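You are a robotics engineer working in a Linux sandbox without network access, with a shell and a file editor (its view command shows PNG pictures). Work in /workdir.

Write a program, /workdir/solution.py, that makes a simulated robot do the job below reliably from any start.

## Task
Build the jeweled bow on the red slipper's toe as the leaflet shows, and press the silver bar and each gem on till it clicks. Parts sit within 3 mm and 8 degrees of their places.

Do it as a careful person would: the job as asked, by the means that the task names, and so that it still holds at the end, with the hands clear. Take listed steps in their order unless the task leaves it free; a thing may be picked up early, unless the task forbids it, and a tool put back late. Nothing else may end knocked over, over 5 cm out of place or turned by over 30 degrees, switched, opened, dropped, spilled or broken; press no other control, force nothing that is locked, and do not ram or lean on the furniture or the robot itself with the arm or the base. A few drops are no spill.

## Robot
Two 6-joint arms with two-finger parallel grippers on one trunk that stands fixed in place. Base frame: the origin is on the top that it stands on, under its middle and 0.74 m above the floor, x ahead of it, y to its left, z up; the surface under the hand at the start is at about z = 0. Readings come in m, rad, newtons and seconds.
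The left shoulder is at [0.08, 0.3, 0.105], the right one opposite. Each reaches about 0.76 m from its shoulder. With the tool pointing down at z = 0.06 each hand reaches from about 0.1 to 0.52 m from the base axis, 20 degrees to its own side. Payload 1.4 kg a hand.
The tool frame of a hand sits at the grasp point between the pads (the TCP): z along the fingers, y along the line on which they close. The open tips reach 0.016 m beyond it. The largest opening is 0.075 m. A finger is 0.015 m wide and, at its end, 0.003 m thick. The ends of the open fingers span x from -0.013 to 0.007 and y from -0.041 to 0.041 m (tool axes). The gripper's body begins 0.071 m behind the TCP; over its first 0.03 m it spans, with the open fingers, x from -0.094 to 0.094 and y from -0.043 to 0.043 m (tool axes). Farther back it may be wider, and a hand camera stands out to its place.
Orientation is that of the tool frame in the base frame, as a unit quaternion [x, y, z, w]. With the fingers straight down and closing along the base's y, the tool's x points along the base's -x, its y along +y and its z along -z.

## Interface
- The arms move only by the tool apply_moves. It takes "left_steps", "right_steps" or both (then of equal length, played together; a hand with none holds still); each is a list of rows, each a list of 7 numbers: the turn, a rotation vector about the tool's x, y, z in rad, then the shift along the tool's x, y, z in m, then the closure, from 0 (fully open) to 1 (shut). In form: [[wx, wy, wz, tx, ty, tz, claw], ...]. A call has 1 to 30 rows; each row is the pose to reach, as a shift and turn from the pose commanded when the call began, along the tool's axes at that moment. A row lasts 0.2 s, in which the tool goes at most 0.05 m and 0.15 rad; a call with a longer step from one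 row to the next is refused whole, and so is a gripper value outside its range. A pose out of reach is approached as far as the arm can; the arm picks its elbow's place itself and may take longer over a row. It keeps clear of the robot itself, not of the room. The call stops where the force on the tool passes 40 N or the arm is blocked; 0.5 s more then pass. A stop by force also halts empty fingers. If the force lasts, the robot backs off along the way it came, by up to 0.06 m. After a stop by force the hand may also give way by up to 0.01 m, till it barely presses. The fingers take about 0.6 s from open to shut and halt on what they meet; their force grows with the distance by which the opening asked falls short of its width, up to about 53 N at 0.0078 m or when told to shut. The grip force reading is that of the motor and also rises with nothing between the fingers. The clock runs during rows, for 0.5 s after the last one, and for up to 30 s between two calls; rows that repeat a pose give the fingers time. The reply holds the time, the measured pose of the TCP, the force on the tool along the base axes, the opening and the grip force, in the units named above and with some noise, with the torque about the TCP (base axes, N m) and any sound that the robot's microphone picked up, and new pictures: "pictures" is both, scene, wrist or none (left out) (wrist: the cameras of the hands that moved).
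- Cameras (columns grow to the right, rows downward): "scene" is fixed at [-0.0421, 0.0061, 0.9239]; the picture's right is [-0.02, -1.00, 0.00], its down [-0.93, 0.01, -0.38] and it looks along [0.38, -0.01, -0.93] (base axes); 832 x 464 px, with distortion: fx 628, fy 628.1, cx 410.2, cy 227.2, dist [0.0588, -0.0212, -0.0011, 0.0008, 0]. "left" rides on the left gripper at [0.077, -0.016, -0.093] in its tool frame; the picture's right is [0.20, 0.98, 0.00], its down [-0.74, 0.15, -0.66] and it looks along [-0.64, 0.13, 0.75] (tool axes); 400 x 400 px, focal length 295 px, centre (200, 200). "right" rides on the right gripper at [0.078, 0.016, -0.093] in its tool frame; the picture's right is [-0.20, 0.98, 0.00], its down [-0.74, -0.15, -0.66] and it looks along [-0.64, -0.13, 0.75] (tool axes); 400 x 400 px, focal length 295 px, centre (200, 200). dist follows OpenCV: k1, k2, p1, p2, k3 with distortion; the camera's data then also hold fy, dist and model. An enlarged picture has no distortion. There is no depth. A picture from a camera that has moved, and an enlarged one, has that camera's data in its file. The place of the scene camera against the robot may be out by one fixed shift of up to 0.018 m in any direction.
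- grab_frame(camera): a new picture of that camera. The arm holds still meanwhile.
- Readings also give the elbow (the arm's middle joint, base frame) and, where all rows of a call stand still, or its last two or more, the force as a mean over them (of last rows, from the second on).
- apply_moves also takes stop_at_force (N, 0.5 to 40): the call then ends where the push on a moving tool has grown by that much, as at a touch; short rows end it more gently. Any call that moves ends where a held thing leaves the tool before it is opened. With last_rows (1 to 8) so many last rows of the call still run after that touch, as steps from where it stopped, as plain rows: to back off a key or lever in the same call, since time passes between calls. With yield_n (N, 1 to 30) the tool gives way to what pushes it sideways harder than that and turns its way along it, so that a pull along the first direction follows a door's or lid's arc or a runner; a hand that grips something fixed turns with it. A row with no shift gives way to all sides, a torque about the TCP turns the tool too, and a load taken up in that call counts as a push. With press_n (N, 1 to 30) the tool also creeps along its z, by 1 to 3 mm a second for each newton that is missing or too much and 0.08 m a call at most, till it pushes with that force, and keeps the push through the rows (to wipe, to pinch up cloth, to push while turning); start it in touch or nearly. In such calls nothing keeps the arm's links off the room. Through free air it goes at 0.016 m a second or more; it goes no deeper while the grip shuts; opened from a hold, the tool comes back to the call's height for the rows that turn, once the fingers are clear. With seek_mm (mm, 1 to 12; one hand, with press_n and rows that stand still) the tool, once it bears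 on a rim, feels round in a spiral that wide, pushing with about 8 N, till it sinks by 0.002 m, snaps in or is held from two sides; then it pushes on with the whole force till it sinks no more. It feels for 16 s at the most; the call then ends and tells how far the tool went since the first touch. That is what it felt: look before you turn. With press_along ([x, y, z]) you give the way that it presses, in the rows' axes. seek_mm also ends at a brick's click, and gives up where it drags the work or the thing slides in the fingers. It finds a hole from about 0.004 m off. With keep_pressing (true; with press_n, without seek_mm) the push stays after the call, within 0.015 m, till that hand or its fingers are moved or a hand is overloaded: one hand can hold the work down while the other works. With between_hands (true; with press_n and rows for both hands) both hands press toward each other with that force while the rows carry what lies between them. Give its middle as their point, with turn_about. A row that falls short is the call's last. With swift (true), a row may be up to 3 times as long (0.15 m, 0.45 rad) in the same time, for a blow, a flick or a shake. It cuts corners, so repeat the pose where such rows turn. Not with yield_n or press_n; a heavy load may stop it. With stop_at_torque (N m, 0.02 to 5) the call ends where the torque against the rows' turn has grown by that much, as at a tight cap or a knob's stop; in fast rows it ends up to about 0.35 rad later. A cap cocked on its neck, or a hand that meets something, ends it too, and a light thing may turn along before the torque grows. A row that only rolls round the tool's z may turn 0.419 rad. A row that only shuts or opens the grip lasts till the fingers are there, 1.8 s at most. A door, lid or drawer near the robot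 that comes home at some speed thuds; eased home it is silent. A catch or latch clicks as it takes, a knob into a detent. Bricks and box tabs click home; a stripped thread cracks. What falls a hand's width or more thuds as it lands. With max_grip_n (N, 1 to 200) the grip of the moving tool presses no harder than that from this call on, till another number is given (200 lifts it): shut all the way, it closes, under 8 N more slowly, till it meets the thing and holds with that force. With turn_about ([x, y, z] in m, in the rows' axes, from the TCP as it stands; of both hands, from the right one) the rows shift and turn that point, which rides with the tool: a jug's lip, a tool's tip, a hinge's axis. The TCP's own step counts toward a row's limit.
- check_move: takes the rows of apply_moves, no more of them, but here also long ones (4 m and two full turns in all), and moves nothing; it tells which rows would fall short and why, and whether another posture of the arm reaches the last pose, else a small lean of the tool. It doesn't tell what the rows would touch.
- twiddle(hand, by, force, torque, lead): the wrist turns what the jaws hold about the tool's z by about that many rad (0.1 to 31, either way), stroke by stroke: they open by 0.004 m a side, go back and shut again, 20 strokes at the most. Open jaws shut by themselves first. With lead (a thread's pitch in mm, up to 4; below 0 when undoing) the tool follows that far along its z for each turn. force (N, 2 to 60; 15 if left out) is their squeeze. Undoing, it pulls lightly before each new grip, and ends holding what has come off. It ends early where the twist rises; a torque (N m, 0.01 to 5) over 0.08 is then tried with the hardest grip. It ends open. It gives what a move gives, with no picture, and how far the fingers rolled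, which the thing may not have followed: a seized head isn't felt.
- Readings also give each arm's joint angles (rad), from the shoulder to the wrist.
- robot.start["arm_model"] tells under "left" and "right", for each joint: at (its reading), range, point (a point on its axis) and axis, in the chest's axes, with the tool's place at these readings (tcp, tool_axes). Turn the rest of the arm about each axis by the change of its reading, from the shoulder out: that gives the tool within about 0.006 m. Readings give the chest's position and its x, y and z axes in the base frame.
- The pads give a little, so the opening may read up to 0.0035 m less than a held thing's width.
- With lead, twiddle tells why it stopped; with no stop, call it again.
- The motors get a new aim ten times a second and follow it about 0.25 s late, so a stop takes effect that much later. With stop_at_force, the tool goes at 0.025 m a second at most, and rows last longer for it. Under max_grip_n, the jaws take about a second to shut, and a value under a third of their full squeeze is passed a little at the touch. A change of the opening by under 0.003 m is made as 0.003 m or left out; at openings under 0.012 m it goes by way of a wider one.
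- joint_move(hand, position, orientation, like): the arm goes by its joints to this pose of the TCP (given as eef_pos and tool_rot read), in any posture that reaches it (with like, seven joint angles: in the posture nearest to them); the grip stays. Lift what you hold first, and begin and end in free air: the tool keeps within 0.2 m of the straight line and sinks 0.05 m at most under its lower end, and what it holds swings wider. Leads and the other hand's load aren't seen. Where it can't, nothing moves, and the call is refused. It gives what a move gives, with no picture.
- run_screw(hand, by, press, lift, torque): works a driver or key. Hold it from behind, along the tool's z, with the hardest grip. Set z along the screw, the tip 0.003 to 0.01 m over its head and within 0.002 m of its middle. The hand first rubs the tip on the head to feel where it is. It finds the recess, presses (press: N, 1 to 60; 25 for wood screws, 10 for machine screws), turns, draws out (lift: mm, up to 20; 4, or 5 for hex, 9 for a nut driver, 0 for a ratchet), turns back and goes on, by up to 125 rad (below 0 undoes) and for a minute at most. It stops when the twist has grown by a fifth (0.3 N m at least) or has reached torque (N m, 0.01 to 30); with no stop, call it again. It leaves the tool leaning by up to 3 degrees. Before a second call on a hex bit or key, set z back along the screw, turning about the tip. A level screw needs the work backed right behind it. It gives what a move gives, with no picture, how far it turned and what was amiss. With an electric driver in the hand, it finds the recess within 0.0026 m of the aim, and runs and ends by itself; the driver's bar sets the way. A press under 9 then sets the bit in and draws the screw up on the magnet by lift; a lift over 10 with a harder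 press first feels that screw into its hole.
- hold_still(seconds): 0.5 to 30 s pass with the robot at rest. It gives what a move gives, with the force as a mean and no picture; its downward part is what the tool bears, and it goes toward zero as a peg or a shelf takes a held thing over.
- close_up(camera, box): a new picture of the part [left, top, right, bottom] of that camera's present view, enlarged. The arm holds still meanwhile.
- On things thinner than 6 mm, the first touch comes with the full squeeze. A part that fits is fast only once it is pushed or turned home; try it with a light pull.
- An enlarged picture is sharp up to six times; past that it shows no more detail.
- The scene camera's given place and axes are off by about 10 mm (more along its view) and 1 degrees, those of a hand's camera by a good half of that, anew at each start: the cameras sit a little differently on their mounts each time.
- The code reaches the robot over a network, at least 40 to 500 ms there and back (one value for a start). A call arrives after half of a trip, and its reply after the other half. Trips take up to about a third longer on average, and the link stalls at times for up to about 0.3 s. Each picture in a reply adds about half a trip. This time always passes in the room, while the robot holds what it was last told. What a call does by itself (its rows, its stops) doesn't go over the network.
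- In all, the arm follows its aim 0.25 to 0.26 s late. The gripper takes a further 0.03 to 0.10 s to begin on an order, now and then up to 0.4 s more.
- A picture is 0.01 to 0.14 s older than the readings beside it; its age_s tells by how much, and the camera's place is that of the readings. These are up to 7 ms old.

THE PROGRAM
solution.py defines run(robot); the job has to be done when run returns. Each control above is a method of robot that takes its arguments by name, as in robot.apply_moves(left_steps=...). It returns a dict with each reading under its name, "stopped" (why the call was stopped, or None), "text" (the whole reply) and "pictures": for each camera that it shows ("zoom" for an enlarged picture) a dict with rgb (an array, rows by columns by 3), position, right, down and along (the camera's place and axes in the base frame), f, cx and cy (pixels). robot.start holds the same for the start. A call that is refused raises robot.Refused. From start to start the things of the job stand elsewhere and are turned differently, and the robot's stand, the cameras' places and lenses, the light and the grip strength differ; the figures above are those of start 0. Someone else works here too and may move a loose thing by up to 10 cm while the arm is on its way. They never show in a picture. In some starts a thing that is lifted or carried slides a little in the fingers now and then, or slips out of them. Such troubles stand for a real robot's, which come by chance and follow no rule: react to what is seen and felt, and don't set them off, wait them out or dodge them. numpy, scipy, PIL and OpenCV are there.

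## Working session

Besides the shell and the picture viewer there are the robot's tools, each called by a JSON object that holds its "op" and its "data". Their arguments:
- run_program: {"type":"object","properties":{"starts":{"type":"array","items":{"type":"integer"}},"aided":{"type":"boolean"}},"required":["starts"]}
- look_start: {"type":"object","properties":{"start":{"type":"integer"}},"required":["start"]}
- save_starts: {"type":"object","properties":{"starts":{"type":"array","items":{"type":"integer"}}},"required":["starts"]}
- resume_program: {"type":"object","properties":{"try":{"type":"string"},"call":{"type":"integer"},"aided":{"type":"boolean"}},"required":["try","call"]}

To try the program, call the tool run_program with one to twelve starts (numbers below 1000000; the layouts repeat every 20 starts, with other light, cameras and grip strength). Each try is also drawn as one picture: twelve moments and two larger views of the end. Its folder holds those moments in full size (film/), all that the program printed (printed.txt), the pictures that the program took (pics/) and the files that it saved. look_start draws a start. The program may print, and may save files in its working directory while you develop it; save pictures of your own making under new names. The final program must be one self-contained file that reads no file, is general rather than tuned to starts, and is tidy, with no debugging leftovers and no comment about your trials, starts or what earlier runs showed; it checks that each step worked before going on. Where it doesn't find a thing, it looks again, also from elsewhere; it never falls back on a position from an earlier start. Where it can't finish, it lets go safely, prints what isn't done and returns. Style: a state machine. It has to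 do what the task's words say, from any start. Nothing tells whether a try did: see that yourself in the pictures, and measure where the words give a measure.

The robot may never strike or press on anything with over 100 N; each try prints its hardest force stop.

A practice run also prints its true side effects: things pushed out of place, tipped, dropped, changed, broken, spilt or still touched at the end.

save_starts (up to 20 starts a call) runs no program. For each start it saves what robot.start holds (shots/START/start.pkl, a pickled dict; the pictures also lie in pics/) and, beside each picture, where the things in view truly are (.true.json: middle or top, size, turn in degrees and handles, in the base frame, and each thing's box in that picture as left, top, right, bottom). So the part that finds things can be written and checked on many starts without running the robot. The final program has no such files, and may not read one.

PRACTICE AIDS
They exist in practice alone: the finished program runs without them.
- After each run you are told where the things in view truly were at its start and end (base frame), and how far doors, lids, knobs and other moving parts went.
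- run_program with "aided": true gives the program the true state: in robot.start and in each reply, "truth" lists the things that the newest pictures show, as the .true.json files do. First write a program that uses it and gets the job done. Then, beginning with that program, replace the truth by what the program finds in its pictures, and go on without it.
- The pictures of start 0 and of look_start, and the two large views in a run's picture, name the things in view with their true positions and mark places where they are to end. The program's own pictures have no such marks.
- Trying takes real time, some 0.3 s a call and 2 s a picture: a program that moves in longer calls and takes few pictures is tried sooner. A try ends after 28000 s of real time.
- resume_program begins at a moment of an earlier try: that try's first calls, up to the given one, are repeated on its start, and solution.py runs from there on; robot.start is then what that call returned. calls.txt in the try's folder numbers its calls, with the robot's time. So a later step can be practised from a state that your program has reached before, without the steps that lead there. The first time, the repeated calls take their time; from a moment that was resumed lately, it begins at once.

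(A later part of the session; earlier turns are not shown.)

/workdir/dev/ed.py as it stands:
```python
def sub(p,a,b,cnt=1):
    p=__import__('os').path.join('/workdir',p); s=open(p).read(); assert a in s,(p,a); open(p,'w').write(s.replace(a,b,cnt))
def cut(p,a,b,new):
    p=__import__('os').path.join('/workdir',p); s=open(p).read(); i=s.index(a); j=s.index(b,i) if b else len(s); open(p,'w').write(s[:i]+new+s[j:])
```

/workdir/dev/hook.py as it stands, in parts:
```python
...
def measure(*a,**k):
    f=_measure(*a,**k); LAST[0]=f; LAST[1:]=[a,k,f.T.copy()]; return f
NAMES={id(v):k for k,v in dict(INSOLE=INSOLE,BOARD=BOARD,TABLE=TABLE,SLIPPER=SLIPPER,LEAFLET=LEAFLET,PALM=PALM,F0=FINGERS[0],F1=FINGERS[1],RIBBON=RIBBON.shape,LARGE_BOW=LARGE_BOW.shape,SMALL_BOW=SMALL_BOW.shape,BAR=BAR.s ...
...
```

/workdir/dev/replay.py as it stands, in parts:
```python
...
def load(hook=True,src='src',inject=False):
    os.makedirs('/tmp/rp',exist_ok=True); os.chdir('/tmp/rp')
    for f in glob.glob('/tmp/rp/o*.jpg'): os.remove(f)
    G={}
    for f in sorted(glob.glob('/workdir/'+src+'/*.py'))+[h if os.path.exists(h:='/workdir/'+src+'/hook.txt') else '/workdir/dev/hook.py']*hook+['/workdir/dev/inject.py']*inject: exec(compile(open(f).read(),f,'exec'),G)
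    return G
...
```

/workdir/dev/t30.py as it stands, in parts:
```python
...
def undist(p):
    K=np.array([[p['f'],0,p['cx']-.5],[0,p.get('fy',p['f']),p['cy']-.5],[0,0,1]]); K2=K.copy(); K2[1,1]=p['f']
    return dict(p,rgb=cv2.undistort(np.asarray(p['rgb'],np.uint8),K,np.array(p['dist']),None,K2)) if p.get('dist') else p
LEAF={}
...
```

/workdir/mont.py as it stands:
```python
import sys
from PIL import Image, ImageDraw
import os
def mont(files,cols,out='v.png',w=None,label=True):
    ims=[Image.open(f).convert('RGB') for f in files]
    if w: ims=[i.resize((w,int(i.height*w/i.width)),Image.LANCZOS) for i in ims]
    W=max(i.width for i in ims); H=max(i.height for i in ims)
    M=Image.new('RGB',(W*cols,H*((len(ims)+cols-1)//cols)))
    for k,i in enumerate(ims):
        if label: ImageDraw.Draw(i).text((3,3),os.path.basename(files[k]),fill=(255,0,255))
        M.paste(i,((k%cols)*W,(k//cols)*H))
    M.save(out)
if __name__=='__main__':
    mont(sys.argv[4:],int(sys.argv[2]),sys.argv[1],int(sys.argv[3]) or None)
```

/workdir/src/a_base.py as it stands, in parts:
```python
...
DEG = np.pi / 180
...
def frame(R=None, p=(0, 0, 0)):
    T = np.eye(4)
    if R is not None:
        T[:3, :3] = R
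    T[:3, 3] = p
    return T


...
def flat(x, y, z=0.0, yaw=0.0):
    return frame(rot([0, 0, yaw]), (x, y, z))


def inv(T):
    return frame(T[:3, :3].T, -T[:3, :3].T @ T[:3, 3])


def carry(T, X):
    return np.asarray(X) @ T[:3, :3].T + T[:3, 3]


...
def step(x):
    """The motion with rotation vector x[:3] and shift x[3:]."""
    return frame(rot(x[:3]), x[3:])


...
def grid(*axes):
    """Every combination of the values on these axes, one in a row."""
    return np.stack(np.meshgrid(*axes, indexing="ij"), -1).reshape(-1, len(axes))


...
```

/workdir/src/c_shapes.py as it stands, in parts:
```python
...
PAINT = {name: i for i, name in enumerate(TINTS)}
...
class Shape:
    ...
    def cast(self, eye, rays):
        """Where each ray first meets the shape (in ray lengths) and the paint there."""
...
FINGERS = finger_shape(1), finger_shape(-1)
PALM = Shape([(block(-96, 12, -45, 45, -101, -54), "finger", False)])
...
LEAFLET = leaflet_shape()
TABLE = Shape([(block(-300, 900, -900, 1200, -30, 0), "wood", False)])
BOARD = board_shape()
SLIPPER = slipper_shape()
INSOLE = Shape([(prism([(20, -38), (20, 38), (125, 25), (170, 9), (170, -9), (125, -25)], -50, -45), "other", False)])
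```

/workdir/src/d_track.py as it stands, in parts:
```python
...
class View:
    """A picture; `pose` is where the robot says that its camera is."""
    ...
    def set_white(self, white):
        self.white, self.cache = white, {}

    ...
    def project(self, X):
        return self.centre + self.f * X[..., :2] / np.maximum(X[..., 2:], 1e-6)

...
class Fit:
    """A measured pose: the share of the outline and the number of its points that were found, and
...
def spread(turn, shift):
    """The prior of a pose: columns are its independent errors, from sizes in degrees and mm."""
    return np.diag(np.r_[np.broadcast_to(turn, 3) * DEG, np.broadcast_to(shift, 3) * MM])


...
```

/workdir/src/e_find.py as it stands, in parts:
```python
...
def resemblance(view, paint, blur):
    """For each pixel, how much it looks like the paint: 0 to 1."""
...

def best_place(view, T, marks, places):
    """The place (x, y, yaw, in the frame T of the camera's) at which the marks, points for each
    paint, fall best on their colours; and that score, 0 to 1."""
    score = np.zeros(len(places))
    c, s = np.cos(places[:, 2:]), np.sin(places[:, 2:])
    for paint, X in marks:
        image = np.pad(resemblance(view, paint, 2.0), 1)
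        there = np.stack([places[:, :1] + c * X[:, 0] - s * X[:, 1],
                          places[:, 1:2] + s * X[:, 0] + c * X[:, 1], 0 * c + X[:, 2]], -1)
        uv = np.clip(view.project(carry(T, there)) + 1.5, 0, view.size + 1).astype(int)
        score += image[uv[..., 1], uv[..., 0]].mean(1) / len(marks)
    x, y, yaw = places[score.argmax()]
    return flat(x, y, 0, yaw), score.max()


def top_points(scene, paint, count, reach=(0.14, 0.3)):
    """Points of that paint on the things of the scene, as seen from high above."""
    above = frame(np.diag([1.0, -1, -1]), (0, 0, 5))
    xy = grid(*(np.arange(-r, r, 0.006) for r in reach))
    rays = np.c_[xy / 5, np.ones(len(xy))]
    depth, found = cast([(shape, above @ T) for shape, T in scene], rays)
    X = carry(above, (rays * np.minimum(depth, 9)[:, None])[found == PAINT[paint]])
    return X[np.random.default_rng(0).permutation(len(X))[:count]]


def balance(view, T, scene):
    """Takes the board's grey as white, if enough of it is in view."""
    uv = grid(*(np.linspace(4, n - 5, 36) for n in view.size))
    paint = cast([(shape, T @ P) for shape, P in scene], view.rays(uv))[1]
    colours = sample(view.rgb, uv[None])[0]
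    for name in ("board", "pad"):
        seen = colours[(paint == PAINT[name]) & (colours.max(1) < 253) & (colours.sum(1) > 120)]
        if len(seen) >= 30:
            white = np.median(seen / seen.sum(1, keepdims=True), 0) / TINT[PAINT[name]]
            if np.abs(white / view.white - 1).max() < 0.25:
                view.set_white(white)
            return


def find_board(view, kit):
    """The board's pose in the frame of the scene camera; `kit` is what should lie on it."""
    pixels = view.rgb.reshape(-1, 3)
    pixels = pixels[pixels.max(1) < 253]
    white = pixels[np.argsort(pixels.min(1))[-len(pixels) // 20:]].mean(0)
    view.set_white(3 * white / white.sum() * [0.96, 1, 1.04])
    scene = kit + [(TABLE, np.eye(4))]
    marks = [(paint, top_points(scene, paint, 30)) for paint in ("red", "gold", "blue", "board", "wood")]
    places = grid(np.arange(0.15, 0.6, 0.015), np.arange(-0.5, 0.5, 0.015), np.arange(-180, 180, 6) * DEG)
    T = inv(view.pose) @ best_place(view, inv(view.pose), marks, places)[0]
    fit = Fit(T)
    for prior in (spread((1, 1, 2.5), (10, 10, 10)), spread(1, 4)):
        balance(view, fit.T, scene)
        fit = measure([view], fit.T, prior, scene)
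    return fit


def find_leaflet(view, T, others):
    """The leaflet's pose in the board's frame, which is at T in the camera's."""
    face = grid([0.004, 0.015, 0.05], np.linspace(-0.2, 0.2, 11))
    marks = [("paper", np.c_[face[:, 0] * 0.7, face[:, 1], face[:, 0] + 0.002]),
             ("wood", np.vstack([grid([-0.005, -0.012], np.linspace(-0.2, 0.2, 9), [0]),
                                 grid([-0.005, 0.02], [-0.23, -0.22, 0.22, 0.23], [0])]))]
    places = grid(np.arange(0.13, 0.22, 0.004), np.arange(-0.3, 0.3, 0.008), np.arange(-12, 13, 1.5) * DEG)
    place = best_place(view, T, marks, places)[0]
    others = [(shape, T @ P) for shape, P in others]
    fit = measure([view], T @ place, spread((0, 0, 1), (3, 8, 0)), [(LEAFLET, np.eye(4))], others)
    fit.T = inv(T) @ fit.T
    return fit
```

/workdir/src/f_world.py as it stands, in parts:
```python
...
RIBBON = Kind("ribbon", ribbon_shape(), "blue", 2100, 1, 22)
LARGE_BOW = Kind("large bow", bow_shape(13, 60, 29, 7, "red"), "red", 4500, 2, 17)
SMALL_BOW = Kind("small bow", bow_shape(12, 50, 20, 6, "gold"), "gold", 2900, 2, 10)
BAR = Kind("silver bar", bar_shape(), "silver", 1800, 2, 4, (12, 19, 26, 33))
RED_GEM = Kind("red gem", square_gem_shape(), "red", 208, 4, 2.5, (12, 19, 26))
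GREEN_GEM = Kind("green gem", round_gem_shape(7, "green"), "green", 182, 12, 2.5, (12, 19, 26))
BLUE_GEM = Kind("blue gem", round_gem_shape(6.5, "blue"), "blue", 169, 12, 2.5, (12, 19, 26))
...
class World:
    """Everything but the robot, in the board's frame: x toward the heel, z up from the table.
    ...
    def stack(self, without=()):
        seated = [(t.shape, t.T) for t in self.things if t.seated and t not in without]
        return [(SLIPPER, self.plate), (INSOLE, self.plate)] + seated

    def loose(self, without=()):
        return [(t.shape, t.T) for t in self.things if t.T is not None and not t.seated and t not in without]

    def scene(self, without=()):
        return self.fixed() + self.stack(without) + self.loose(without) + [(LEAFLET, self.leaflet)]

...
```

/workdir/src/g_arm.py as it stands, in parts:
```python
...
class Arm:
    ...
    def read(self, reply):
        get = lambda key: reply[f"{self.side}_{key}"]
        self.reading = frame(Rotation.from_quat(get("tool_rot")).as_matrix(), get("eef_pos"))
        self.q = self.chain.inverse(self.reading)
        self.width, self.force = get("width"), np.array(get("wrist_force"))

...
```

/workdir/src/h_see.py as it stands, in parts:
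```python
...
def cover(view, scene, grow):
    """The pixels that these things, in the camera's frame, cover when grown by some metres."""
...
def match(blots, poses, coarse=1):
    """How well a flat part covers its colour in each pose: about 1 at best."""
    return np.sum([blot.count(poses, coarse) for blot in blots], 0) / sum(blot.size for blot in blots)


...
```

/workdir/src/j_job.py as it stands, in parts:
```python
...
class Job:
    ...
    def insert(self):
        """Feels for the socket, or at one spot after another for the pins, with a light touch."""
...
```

```bash
cd /workdir && sed -i "s/if p.get('dist') else p/if 'dist' in p else p/" dev/t30.py; cat > dev/r30.sh <<'EOF'
OMP_NUM_THREADS=1 python3 dev/$1 1000 1060 > /tmp/a.txt 2>&1 &
OMP_NUM_THREADS=1 python3 dev/$1 1060 1120 > /tmp/b.txt 2>&1; wait; cat /tmp/a.txt /tmp/b.txt > /tmp/c.txt
EOF
bash dev/r30.sh t30.py; wc -l /tmp/c.txt; grep BAD /tmp/c.txt; echo; sort -k3 -n -r /tmp/c.txt | head -24;  awk '{print $NF}' /tmp/c.txt | sort | uniq -c
```

```text
120 /tmp/c.txt
1007 d 0.81 el 25 az  113 px/cm 7.7 err [  4  14 -10] yaw 0.3 sh 0.90 222 leaf [ 1 73] 0 radial BAD
1010 d 0.85 el 34 az  117 px/cm 7.4 err [-1 -2  2] yaw -0.0 sh 0.94 234 leaf [  2 143] -0 radial BAD
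1019 d 2.10 el 28 az  117 px/cm 3.0 err [ 15 -39  10] yaw -0.4 sh 0.87 216 leaf [  6 120] -1 radial BAD
1022 d 0.81 el 23 az  115 px/cm 7.8 err [-24   2  10] yaw -0.6 sh 0.92 227 leaf [ 2 93] -1 radial BAD
1039 d 0.87 el 31 az  130 px/cm 7.2 err [ 8  5 -9] yaw 0.6 sh 0.79 197 leaf [ 1 60] -1 radial BAD
1042 d 0.84 el 24 az  126 px/cm 7.5 err [0 2 3] yaw -0.8 sh 0.89 218 leaf [ 4 67] -2 radial BAD
1047 d 1.09 el 54 az -121 px/cm 5.8 err [-12   6   5] yaw -0.7 sh 0.89 223 leaf [  1 -84] 0 radial BAD
1050 d 1.09 el 50 az -121 px/cm 5.8 err [ -8 -26  20] yaw -0.2 sh 0.89 220 leaf [  0 -97] -0 radial BAD
1054 d 0.94 el 44 az  133 px/cm 6.7 err [10 10 17] yaw 0.6 sh 0.78 194 leaf [  3 122] -1 radial BAD
1059 d 1.19 el 28 az  114 px/cm 5.3 err [ -7 -16  21] yaw -0.3 sh 0.91 226 leaf [  2 113] -0 radial BAD
1079 d 0.86 el 35 az  116 px/cm 7.3 err [-23 -16   4] yaw -0.3 sh 0.91 228 leaf [  2 120] -1 radial BAD
1082 d 1.09 el 54 az -122 px/cm 5.8 err [-2 -4 25] yaw 0.7 sh 0.87 216 leaf [  0 -80] -1 radial BAD
1087 d 0.85 el 29 az  125 px/cm 7.4 err [-23  33  16] yaw 0.1 sh 0.88 220 leaf [ 0 65] -0 radial BAD
1088 d 1.15 el 68 az -145 px/cm 5.4 err [ 0  6 18] yaw -0.3 sh 0.83 207 leaf [   1 -183] -0 radial BAD
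1089 d 0.86 el 24 az  120 px/cm 7.3 err [ -7  -1 -12] yaw -0.4 sh 0.91 224 leaf [ 2 66] 1 radial BAD
1090 d 0.86 el 37 az  114 px/cm 7.3 err [ 4 -6  9] yaw -0.1 sh 0.94 235 leaf [  2 112] -0 radial BAD

1019 d 2.10 el 28 az  117 px/cm 3.0 err [ 15 -39  10] yaw -0.4 sh 0.87 216 leaf [  6 120] -1 radial BAD
1002 d 1.63 el 22 az  140 px/cm 3.9 err [25 11  8] yaw 0.7 sh 0.72 173 leaf [ 2 -5] 0 radial 
1027 d 1.60 el 27 az  120 px/cm 3.9 err [ 4  6 21] yaw 0.3 sh 0.90 224 leaf [-1 44] -0 radial 
1092 d 1.48 el 66 az -164 px/cm 4.2 err [  5 -21  -2] yaw -0.3 sh 0.90 225 leaf [2 0] -0 radial 
1049 d 1.45 el 69 az  171 px/cm 4.3 err [  5   3 -19] yaw 0.8 sh 0.87 218 leaf [ 2 -1] -0 radial 
1110 d 1.37 el 72 az  147 px/cm 4.6 err [-11  12 -12] yaw -0.4 sh 0.87 217 leaf [2 0] -0 radial 
1103 d 1.31 el 38 az  132 px/cm 4.8 err [-14  -4   2] yaw -0.2 sh 0.81 203 leaf [ 0 -7] -0 radial 
1109 d 1.22 el 24 az  119 px/cm 5.2 err [-7 15 -6] yaw -0.4 sh 0.90 223 leaf [ 1 50] -0 radial 
1073 d 1.21 el 25 az  131 px/cm 5.2 err [ 6  7 12] yaw 0.2 sh 0.79 197 leaf [-2 -7] 0 radial 
1099 d 1.20 el 21 az  131 px/cm 5.2 err [-11   2  22] yaw 0.2 sh 0.77 190 leaf [ 4 18] 5 radial 
1013 d 1.20 el 24 az  129 px/cm 5.2 err [-7 15 -5] yaw 0.0 sh 0.80 197 leaf [ 0 -8] 0 radial 
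1059 d 1.19 el 28 az  114 px/cm 5.3 err [ -7 -16  21] yaw -0.3 sh 0.91 226 leaf [  2 113] -0 radial BAD
1076 d 1.18 el 65 az -138 px/cm 5.3 err [ 1 18 -4] yaw -0.5 sh 0.90 226 leaf [0 0] 0 radial 
1116 d 1.17 el 50 az -127 px/cm 5.3 err [-17  12  29] yaw -0.3 sh 0.90 224 leaf [0 0] 0 radial 
1111 d 1.17 el 68 az -129 px/cm 5.4 err [-9  4 11] yaw -0.3 sh 0.96 240 leaf [0 0] 0 radial 
1096 d 1.17 el 71 az -137 px/cm 5.4 err [-12  17  15] yaw 0.7 sh 0.93 232 leaf [0 0] 0 radial 
1091 d 1.17 el 64 az -123 px/cm 5.4 err [8 6 3] yaw -0.2 sh 0.97 243 leaf [0 0] 0 radial 
1071 d 1.17 el 68 az -134 px/cm 5.4 err [ 2 -5  7] yaw 0.1 sh 0.96 239 leaf [0 0] 0 radial 
1056 d 1.17 el 69 az -140 px/cm 5.4 err [ 4 -8 10] yaw -0.6 sh 0.91 228 leaf [0 0] 0 radial 
1036 d 1.17 el 72 az -149 px/cm 5.4 err [  6 -14 -11] yaw 0.4 sh 0.89 223 leaf [0 0] 0 radial 
1031 d 1.17 el 66 az -136 px/cm 5.4 err [ 11 -20   8] yaw -0.9 sh 0.94 236 leaf [0 0] 0 radial 
1011 d 1.17 el 66 az -130 px/cm 5.4 err [ 13 -15  12] yaw -1.2 sh 0.95 237 leaf [0 0] 0 radial 
1115 d 1.16 el 68 az -133 px/cm 5.4 err [16 19  1] yaw 0.1 sh 0.96 240 leaf [0 0] 0 radial 
1083 d 1.16 el 70 az -140 px/cm 5.2 err [-3  6 19] yaw -0.2 sh 0.79 196 leaf [2 1] 0 radial 
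     16 BAD
    104 radial
```

```bash
cd /workdir && python3 - <<'EOF'
import glob,re,numpy as np
first=[];rest=[]
for f in glob.glob('runs/02[1678]_start*/trace.txt'):
    if '419' in f: continue
    n={'left':0,'right':0}
    for l in open(f):
        m=re.match(r'   look o\d+ (\w+) ([\d.]+) (\d+)',l)
        if m: (first if n[m[1]]<2 else rest).append((float(m[2]),int(m[3]))); n[m[1]]+=1
for a in (first,rest):
    a=np.array(a); print(len(a),np.percentile(a[:,0],[0,1,2,5,10,25,50]),np.percentile(a[:,1],[0,1,5,50]))
EOF
grep -n "TINTS" -A6 src/c_shapes.py | head -24
```

```text
120 [0.49   0.5295 0.5776 0.7495 0.879  0.94   0.98  ] [122.   131.47 172.9  241.5 ]
1423 [0.     0.65   0.7244 0.82   0.88   0.93   0.97  ] [  0.    49.22  86.   226.  ]
5:TINTS = {
6-    "board": (0.333, 0.333, 0.333), "pad": (0.354, 0.333, 0.313), "wood": (0.44, 0.33, 0.23),
7-    "silver": (0.34, 0.328, 0.332), "paper": (0.35, 0.33, 0.32), "finger": (0.34, 0.33, 0.33),
8-    "red": (0.69, 0.16, 0.15), "gold": (0.556, 0.403, 0.041), "blue": (0.09, 0.29, 0.62),
9-    "green": (0.06, 0.68, 0.26), "other": (0.333, 0.333, 0.333),
10-}
11:PAINT = {name: i for i, name in enumerate(TINTS)}
12:TINT = np.array(list(TINTS.values()))
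13-
14-
15-class Shape:
16-    """Convex pieces, each given as (corners in mm, paint) or (corners, paint, False) if its
17-    outline is too rough to be measured. Glossy faces mirror their background when seen aslant."""
18-
```

```bash
cd /workdir && python3 - <<'EOF'
import glob,re,numpy as np
for f in sorted(glob.glob('runs/02[1678]_start*/trace.txt')):
    if '419' in f: continue
    n={'left':0,'right':0}
    for l in open(f):
        m=re.match(r'   look o\d+ (\w+) ([\d.]+) (\d+)',l)
        if m:
            if float(m[2])<(0.8 if n[m[1]]<2 else 0.66): print(f[5:17],n[m[1]],re.sub(' +',' ',l.strip()))
            n[m[1]]+=1
EOF
```

```text
021_start107 0 look o059 right 0.77 193 moved [-35.53 -3.72 6.35 1.08 0.05 -1. ]
021_start109 1 look o002 left 0.57 142 moved [ 2.81 -0.46 0.65 0.53 -0.9 0.32]
021_start110 1 look o002 left 0.71 173 moved [-4.11 -0.85 -1.73 -0.06 -0.21 0.27]
021_start110 11 look o021 left 0.57 143 moved [ 0.27 0.33 -0.09 -0. -0.04 0.04]
021_start110 28 look o066 left 0.61 152 moved [ 0.23 -0.07 -0.2 -0.02 -0.03 -0.04]
021_start110 37 look o086 left 0.65 163 moved [-0.23 0.16 0.23 -0.03 0.01 0.24]
021_start110 43 look o104 left 0.60 149 moved [-0.08 -0.09 -0.08 -0. 0.04 -0.01]
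021_start119 11 look o021 left 0.63 158 moved [-0.27 0.12 -0.23 0.06 -0.06 0.01]
026_start218 1 look o002 left 0.59 148 moved [-2.86 -3.8 2.42 1.07 1.25 -0.85]
026_start218 15 look o031 left 0.64 142 moved [-0.22 0.17 0.08 -0.02 -0.07 0.05]
026_start313 7 look o071 right 0.00 0 moved [ 0.13 0.2 -0.03 0.02 -0. 0.04] NOT LOCATED
026_start313 8 look o072 right 0.00 0 moved [ 0.01 0.01 -0. 0. -0. 0. ] NOT LOCATED
026_start313 9 look o076 right 0.00 0 moved [ 0. 0.01 -0. 0. -0. 0. ] NOT LOCATED
027_start400 1 look o002 left 0.75 187 moved [-0.34 -1.41 -2.11 0.56 -0.49 -0.05]
027_start400 5 look o009 left 0.65 163 moved [-0.21 0.05 -0.33 0.04 -0.06 -0.05]
027_start400 15 look o040 left 0.63 157 moved [-0.38 -0.22 -0.12 0.04 0.08 -0.04]
028_start400 1 look o002 left 0.74 186 moved [-0.79 -2.33 -1.75 0.62 -0.65 0.14]
028_start400 2 look o019 right 0.54 135 moved [-0.01 -0.04 0.03 -0.02 0.01 -0.01] NOT LOCATED
028_start400 21 look o051 left 0.52 99 moved [ 0.02 0.09 -0.05 0. 0.02 0. ] NOT LOCATED
028_start400 24 look o059 left 0.56 141 moved [-0.03 -0.06 -0.09 -0.02 -0. 0.07]
028_start400 6 look o065 right 0.64 159 moved [ 0.6 -0.57 -0.28 0.08 -0.11 -0.01]
028_start401 6 look o074 right 0.56 139 moved [ 0.55 -0.65 0.42 -0.14 -0.16 -0.28]
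028_start402 0 look o046 right 0.52 129 moved [0. 0. 0. 0. 0. 0.] NOT LOCATED
028_start402 1 look o047 right 0.49 122 moved [0. 0. 0. 0. 0. 0.] NOT LOCATED
028_start402 5 look o052 right 0.65 162 moved [-1.81 0.66 -0.09 -0.33 0.13 -0.04]
```

```bash
cd /workdir && python3 mont.py v.png 3 480 runs/021_start109/o002* runs/028_start402/o046* runs/028_start402/o047* runs/028_start400/o019* runs/028_start401/o074* runs/026_start313/o071*; grep -n 'look o0\(4[6-9]\|5[0-2]\)' runs/028_start402/trace.txt
```

```text
204:   look o046 right 0.52 129 moved [0. 0. 0. 0. 0. 0.] NOT LOCATED
206:   look o047 right 0.49 122 moved [0. 0. 0. 0. 0. 0.] NOT LOCATED
208:   look o048 right 0.74 185 moved [-32.42 -25.07   3.26  -0.42   2.73  -6.27] 
210:   look o049 right 0.78 196 moved [-7.1  -1.97 -3.56  1.31 -1.16 -0.75] 
212:   look o050 right 0.84 209 moved [ 0.07  0.65  0.56 -0.03  0.14  0.17] 
215:   look o052 right 0.65 162 moved [-1.81  0.66 -0.09 -0.33  0.13 -0.04] 
```

View /workdir/v.png

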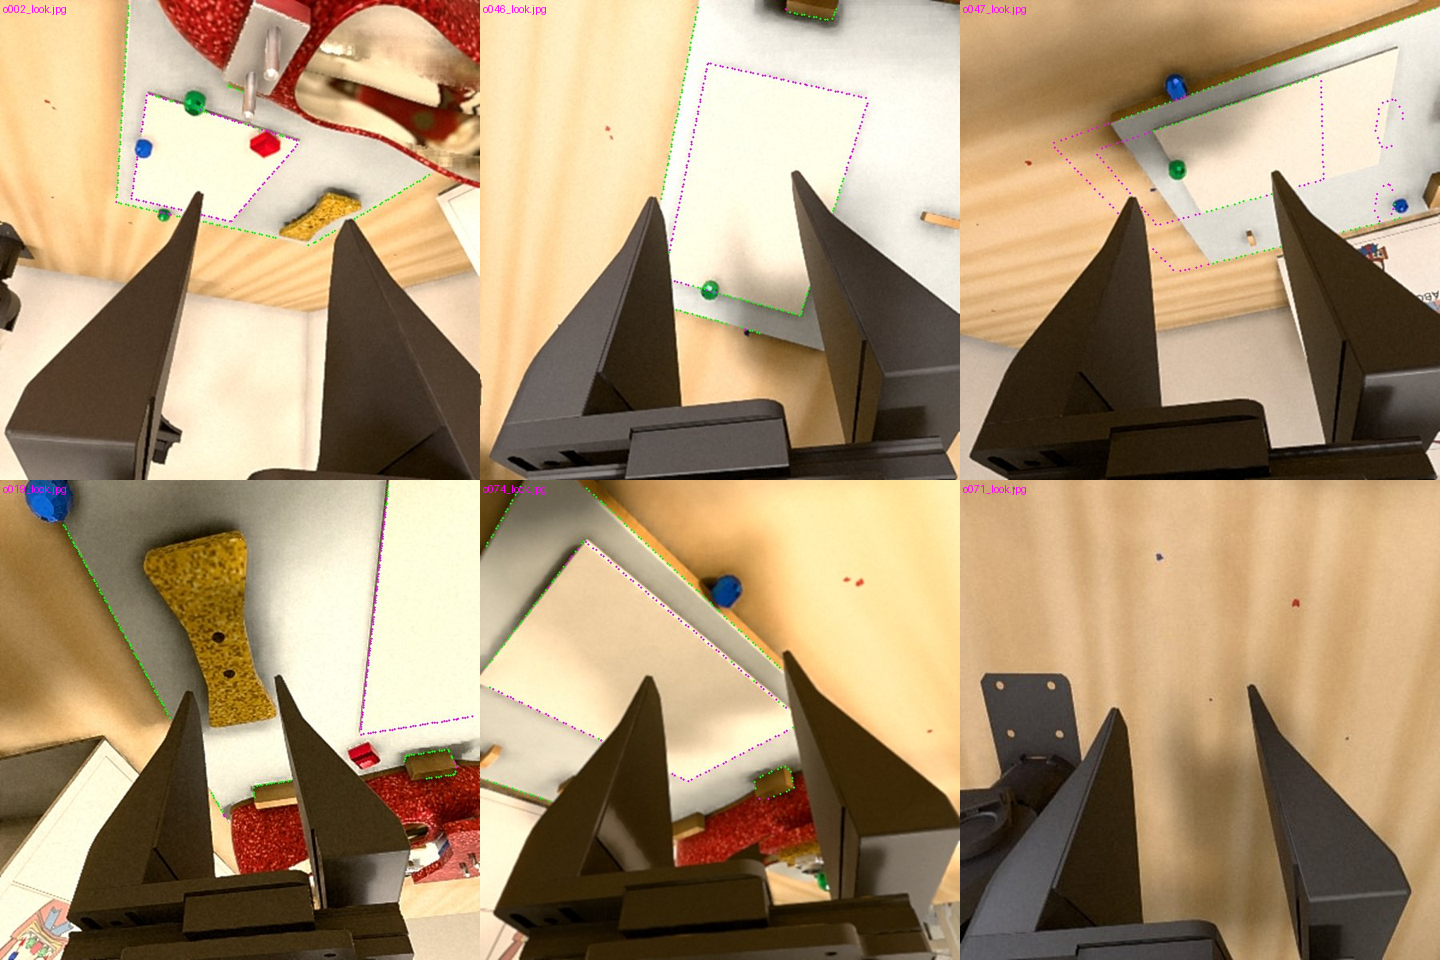

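```bash
cd /workdir && cat > /tmp/e3.py <<'EOF'
exec(open('/workdir/dev/ed.py').read())
cut('src/e_find.py','def best_place(','def top_points','''def best_place(view, T, marks, places, hidden=False):
    """The place (x, y, yaw, in the frame T of the camera's) at which the marks, points for each
    paint, fall best on their colours. Marks that are hidden or out of view count for nothing."""
    score = np.zeros(len(places))
    c, s = np.cos(places[:, 2:]), np.sin(places[:, 2:])
    for paint, X in marks:
        image = np.pad(np.where(hidden, 0, resemblance(view, paint, 2.0) - 0.4), 1)
        there = np.stack([places[:, :1] + c * X[:, 0] - s * X[:, 1],
                          places[:, 1:2] + s * X[:, 0] + c * X[:, 1], 0 * c + X[:, 2]], -1)
        uv = np.clip(view.project(carry(T, there)) + 1.5, 0, view.size + 1).astype(int)
        score += image[uv[..., 1], uv[..., 0]].mean(1)
    x, y, yaw = places[score.argmax()]
    return flat(x, y, 0, yaw)


''')
cut('src/e_find.py','def top_points','def balance','''def landmarks(scene, count):
    """Some points of each plain colour on the things of the scene, as seen from high above."""
    above = frame(np.diag([1.0, -1, -1]), (0, 0, 5))
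    xy = np.random.default_rng(0).permutation(grid(np.arange(-0.14, 0.14, 0.006), np.arange(-0.3, 0.3, 0.006)))
    rays = np.c_[xy / 5, np.ones(len(xy))]
    depth, found = cast([(shape, above @ T) for shape, T in scene], rays)
    X = carry(above, rays * np.minimum(depth, 9)[:, None])
    return [(paint, X[found == PAINT[paint]][:count]) for paint in ("red", "gold", "blue", "board", "wood")]


''')
cut('src/e_find.py','''    marks = [(paint, top_points''','    return fit\n\n\ndef find_leaflet','''    places = grid(np.arange(0.1, 0.6, 0.015), np.arange(-0.5, 0.55, 0.015), np.arange(-180, 180, 6) * DEG)
    fit = Fit(inv(view.pose) @ best_place(view, inv(view.pose), landmarks(scene, 30), places))
    eye = inv(fit.T)[:3, 3]
    along_view = np.r_[0, 0, 0, 0.6 * DEG * eye * np.hypot(*eye[:2]) / eye[2]]
    for prior in (spread((1, 1, 2.5), (10, 10, 10)), spread(1, 4)):
        balance(view, fit.T, scene)
        fit = measure([view], fit.T, np.c_[prior, along_view], scene)
''')
sub('src/e_find.py','place = best_place(view, T, marks, places)[0]','place = best_place(view, T, marks, places)')
EOF
python3 /tmp/e3.py; bash dev/r30.sh t30.py; wc -l /tmp/c.txt; grep BAD /tmp/c.txt | cut -c1-110; python3 dev/t29.py | tail -4
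```

```text
120 /tmp/c.txt
1007 d 0.81 el 25 az  113 px/cm 7.7 err [ 4 14 -9] yaw 0.3 sh 0.90 221 leaf [ 1 74] 0 radial BAD
1010 d 0.85 el 34 az  117 px/cm 7.4 err [-1 -2  2] yaw -0.0 sh 0.94 234 leaf [  2 143] -0 radial BAD
1019 d 2.10 el 28 az  117 px/cm 3.0 err [-1 -8 27] yaw -0.1 sh 0.87 218 leaf [  3 116] -1 radial BAD
1022 d 0.81 el 23 az  115 px/cm 7.8 err [-24   2  10] yaw -0.6 sh 0.91 225 leaf [ 2 92] -1 radial BAD
1039 d 0.87 el 31 az  130 px/cm 7.2 err [ 8  5 -9] yaw 0.6 sh 0.79 197 leaf [ 1 60] -1 radial BAD
1042 d 0.84 el 24 az  126 px/cm 7.5 err [0 2 3] yaw -0.8 sh 0.89 218 leaf [ 4 65] -2 radial BAD
1047 d 1.09 el 54 az -121 px/cm 5.8 err [-12   6   5] yaw -0.7 sh 0.89 222 leaf [  1 -84] 0 radial BAD
1050 d 1.09 el 50 az -121 px/cm 5.8 err [ -8 -26  20] yaw -0.2 sh 0.89 220 leaf [  0 -98] -0 radial BAD
1054 d 0.94 el 44 az  133 px/cm 6.7 err [10 10 17] yaw 0.6 sh 0.78 196 leaf [  3 122] -1 radial BAD
1059 d 1.19 el 28 az  114 px/cm 5.3 err [ -8 -15  22] yaw -0.3 sh 0.90 226 leaf [  2 111] -0 radial BAD
1079 d 0.86 el 35 az  116 px/cm 7.3 err [-23 -16   4] yaw -0.3 sh 0.91 228 leaf [  2 120] -1 radial BAD
1082 d 1.09 el 54 az -122 px/cm 5.8 err [-2 -4 26] yaw 0.7 sh 0.87 216 leaf [  0 -80] -1 radial BAD
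1088 d 1.15 el 68 az -145 px/cm 5.4 err [ 0  6 18] yaw -0.3 sh 0.83 207 leaf [   0 -184] -0 radial BAD
1089 d 0.86 el 24 az  120 px/cm 7.3 err [ -7  -1 -12] yaw -0.4 sh 0.91 224 leaf [ 2 66] 1 radial BAD
1090 d 0.86 el 37 az  114 px/cm 7.3 err [ 4 -7  9] yaw -0.1 sh 0.94 234 leaf [  2 111] -0 radial BAD
1101 d 1.05 el 74 az -160 px/cm 5.8 err [14 -8 10] yaw -0.6 sh 0.80 199 leaf [   2 -116] 0 radial BAD
418 18 dist 1.06 err [-6.4  4.5  8.9] rot [-0.   0.1 -0. ] share 0.96 241
119 19 dist 1.09 err [ 11.4 -32.6  16.7] rot [ 0.2 -0.3 -1.7] share 0.94 236
219 19 dist 1.09 err [ 8.3 -3.2  3.7] rot [ 0.2 -0.6 -0.6] share 0.96 239
419 19 dist 2.70 err [-274.3  344.8   23. ] rot [  -3.     0.3 -112.2] share 0.19 48
```

```bash
cd /workdir && cat > dev/t31.py <<'EOF'
# coarse search with the hand camera on logged first looks
import sys; sys.path.insert(0,'/workdir/dev')
from replay import *
G=load(hook=True); globals().update({k:v for k,v in G.items() if not k.startswith('__')})
np.set_printoptions(precision=1,suppress=True,linewidth=200)
BY={v:k for k,v in NAMES.items()}; SHP={n:o for o in [INSOLE,BOARD,TABLE,SLIPPER,LEAFLET,PALM,*FINGERS]+[k.shape for k in (RIBBON,LARGE_BOW,SMALL_BOW,BAR,RED_GEM,GREEN_GEM,BLUE_GEM)] for n in [NAMES[id(o)]]}
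rng=np.random.default_rng(0); E=[]
for d in sorted(glob.glob('/workdir/runs/02[678]_start*')):
    if '419' in d: continue
    M=pickle.load(open(d+'/meas.pkl','rb')); n={'left':0,'right':0}; L=pickle.load(open(d+'/log.pkl','rb'))
    import io
    p=L[0]['pictures']['zoom']; sv=View(dict(p,rgb=np.array(Image.open(io.BytesIO(p['rgb']))))); w=World(); find_board(sv,[(BOARD,np.eye(4))]+w.stack()+w.loose())
    for l in open(d+'/trace.txt'):
        m=re.match(r'   look o(\d+) (\w+) ([\d.]+) (\d+)',l)
        if not m or n[m[2]]>=2: continue
        n[m[2]]+=1
        if float(m[3])<.56: continue
        e=M[int(m[1])]; x=e['views'][0]
        v=View(dict(rgb=x['rgb'],f=x['f'],cx=x['centre'][0]+.5,cy=x['centre'][1]+.5,right=[1,0,0],down=[0,1,0],along=[0,0,1],position=[0,0,0])); v.set_white(sv.white)
        w=World(); w.plate=e['plate']; w.leaflet=e['leaflet']
        for t,(T,sure,seated) in zip(w.things,e['things']): t.T,t.seated=T,seated
        hand=[(SHP[a],T) for a,T in e['others'] if a in('F0','F1','PALM')]
        off=rng.uniform(-.12,.12,2); T=step(np.r_[rng.normal(0,2*DEG,3),rng.normal(0,.004,3)])@e['out']@flat(*off)
        t0=time.time()
        P=best_place(v,T,landmarks(w.scene()[:-1],150),grid(*[np.arange(-0.2,0.2,0.008)]*2,[0]),cover(v,hand,0.003))
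        X=carry(inv(e['out']),v.rays([200,120])*.26); miss=np.linalg.norm(v.project(carry(T@P,X))-[200,120]); E.append(miss)
        if miss>16: print(d[-12:],m[1],m[2],n[m[2]],'px %.0f'%miss,(P[:2,3]+off)*1e3,'%.2fs'%(time.time()-t0))
print(len(E),np.percentile(E,[50,75,90,95,100]))
EOF
python3 dev/t31.py
```

```text
026_start218 075 right 1 px 69 [-72.8  -6. ] 0.10s
026_start301 043 right 2 px 376 [-203.9  111.1] 0.10s
026_start313 002 left 2 px 23 [ 33.7 -18.9] 0.12s
026_start313 037 right 1 px 83 [-65.   12.6] 0.11s
026_start313 038 right 2 px 19 [  6.6 -23.7] 0.11s
026_start315 001 left 1 px 21 [-26.4  21.4] 0.12s
027_start400 001 left 1 px 244 [141.9 195.1] 0.13s
027_start402 060 right 1 px 18 [-5.6 18.2] 0.11s
027_start403 067 right 2 px 183 [-257.2  -29.4] 0.12s
027_start405 078 right 2 px 61 [ -52.5 -115.5] 0.11s
027_start406 002 left 2 px 20 [-31.9  34.7] 0.13s
027_start407 002 left 2 px 47 [-12.  -54.3] 0.13s
027_start410 052 right 2 px 17 [ 28.5 -10.7] 0.11s
027_start412 001 left 1 px 20 [-30.5 -27.3] 0.12s
027_start412 054 right 2 px 134 [ 63.9 196.8] 0.10s
028_start400 001 left 1 px 133 [  17.2 -102.9] 0.14s
028_start406 002 left 2 px 25 [-35.4  39.8] 0.13s
028_start413 036 right 2 px 21 [  2.  -40.6] 0.11s
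028_start414 002 left 2 px 37 [-25.9 -59.6] 0.15s
86 [  7.4  14.7  42.  120.3 376. ]
```

```bash
cd /workdir && cat > /tmp/e4.py <<'EOF'
exec(open('/workdir/dev/ed.py').read())
sub('src/e_find.py','''def find_board(view, kit):
    """The board's pose in the frame of the scene camera; `kit` is what should lie on it."""
    pixels = view.rgb.reshape(-1, 3)
    pixels = pixels[pixels.max(1) < 253]
    white = pixels[np.argsort(pixels.min(1))[-len(pixels) // 20:]].mean(0)
    view.set_white(3 * white / white.sum() * [0.96, 1, 1.04])
''','''def guess_white(view):
    """Takes the palest pixels for paper."""
    pixels = view.rgb.reshape(-1, 3)
    pixels = pixels[pixels.max(1) < 253]
    white = pixels[np.argsort(pixels.min(1))[-len(pixels) // 20:]].mean(0)
    view.set_white(3 * white / white.sum() * [0.96, 1, 1.04])


def find_board(view, kit):
    """The board's pose in the frame of the scene camera; `kit` is what should lie on it."""
    guess_white(view)
''')
sub('dev/t31.py','v.set_white(sv.white)','v.set_white(sv.white if sys.argv[1]=="s" else x["white"]); sys.argv[1]=="g" and guess_white(v)')
EOF
python3 /tmp/e4.py; (python3 dev/t31.py g > /tmp/g.txt &) ; python3 dev/t31.py t | tail -12; sleep 3; tail -12 /tmp/g.txt; python3 mont.py v.png 3 400 runs/026_start218/o075* runs/026_start301/o043* runs/027_start400/o001* runs/027_start403/o067* runs/027_start412/o054* runs/026_start313/o037*
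```

```text
027_start403 067 right 2 px 183 [-257.2  -29.4] 0.24s
027_start405 078 right 2 px 61 [ -52.5 -115.5] 0.11s
027_start406 002 left 2 px 20 [-31.9  34.7] 0.15s
027_start407 002 left 2 px 47 [-12.  -54.3] 0.24s
027_start410 052 right 2 px 17 [ 28.5 -10.7] 0.23s
027_start412 001 left 1 px 20 [-30.5 -27.3] 0.14s
027_start412 054 right 2 px 134 [ 63.9 196.8] 0.14s
028_start400 001 left 1 px 133 [  17.2 -102.9] 0.20s
028_start406 002 left 2 px 25 [-35.4  39.8] 0.24s
028_start413 036 right 2 px 21 [  2.  -40.6] 0.15s
028_start414 002 left 2 px 37 [-25.9 -59.6] 0.25s
86 [  6.5  12.9  30.7 114.7 376. ]
027_start403 067 right 2 px 183 [-257.2  -29.4] 0.22s
027_start405 078 right 2 px 61 [ -52.5 -115.5] 0.21s
027_start406 002 left 2 px 20 [-31.9  34.7] 0.15s
027_start407 002 left 2 px 47 [-12.  -54.3] 0.17s
027_start410 052 right 2 px 17 [ 28.5 -10.7] 0.22s
027_start412 001 left 1 px 20 [-30.5 -27.3] 0.14s
027_start412 054 right 2 px 105 [ 23.9 156.8] 0.11s
028_start400 001 left 1 px 133 [  17.2 -102.9] 0.17s
028_start406 002 left 2 px 25 [-35.4  39.8] 0.22s
028_start413 036 right 2 px 21 [  2.  -40.6] 0.29s
028_start414 002 left 2 px 37 [-25.9 -59.6] 0.16s
86 [  7.4  14.2  30.7  77.2 182.6]
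```

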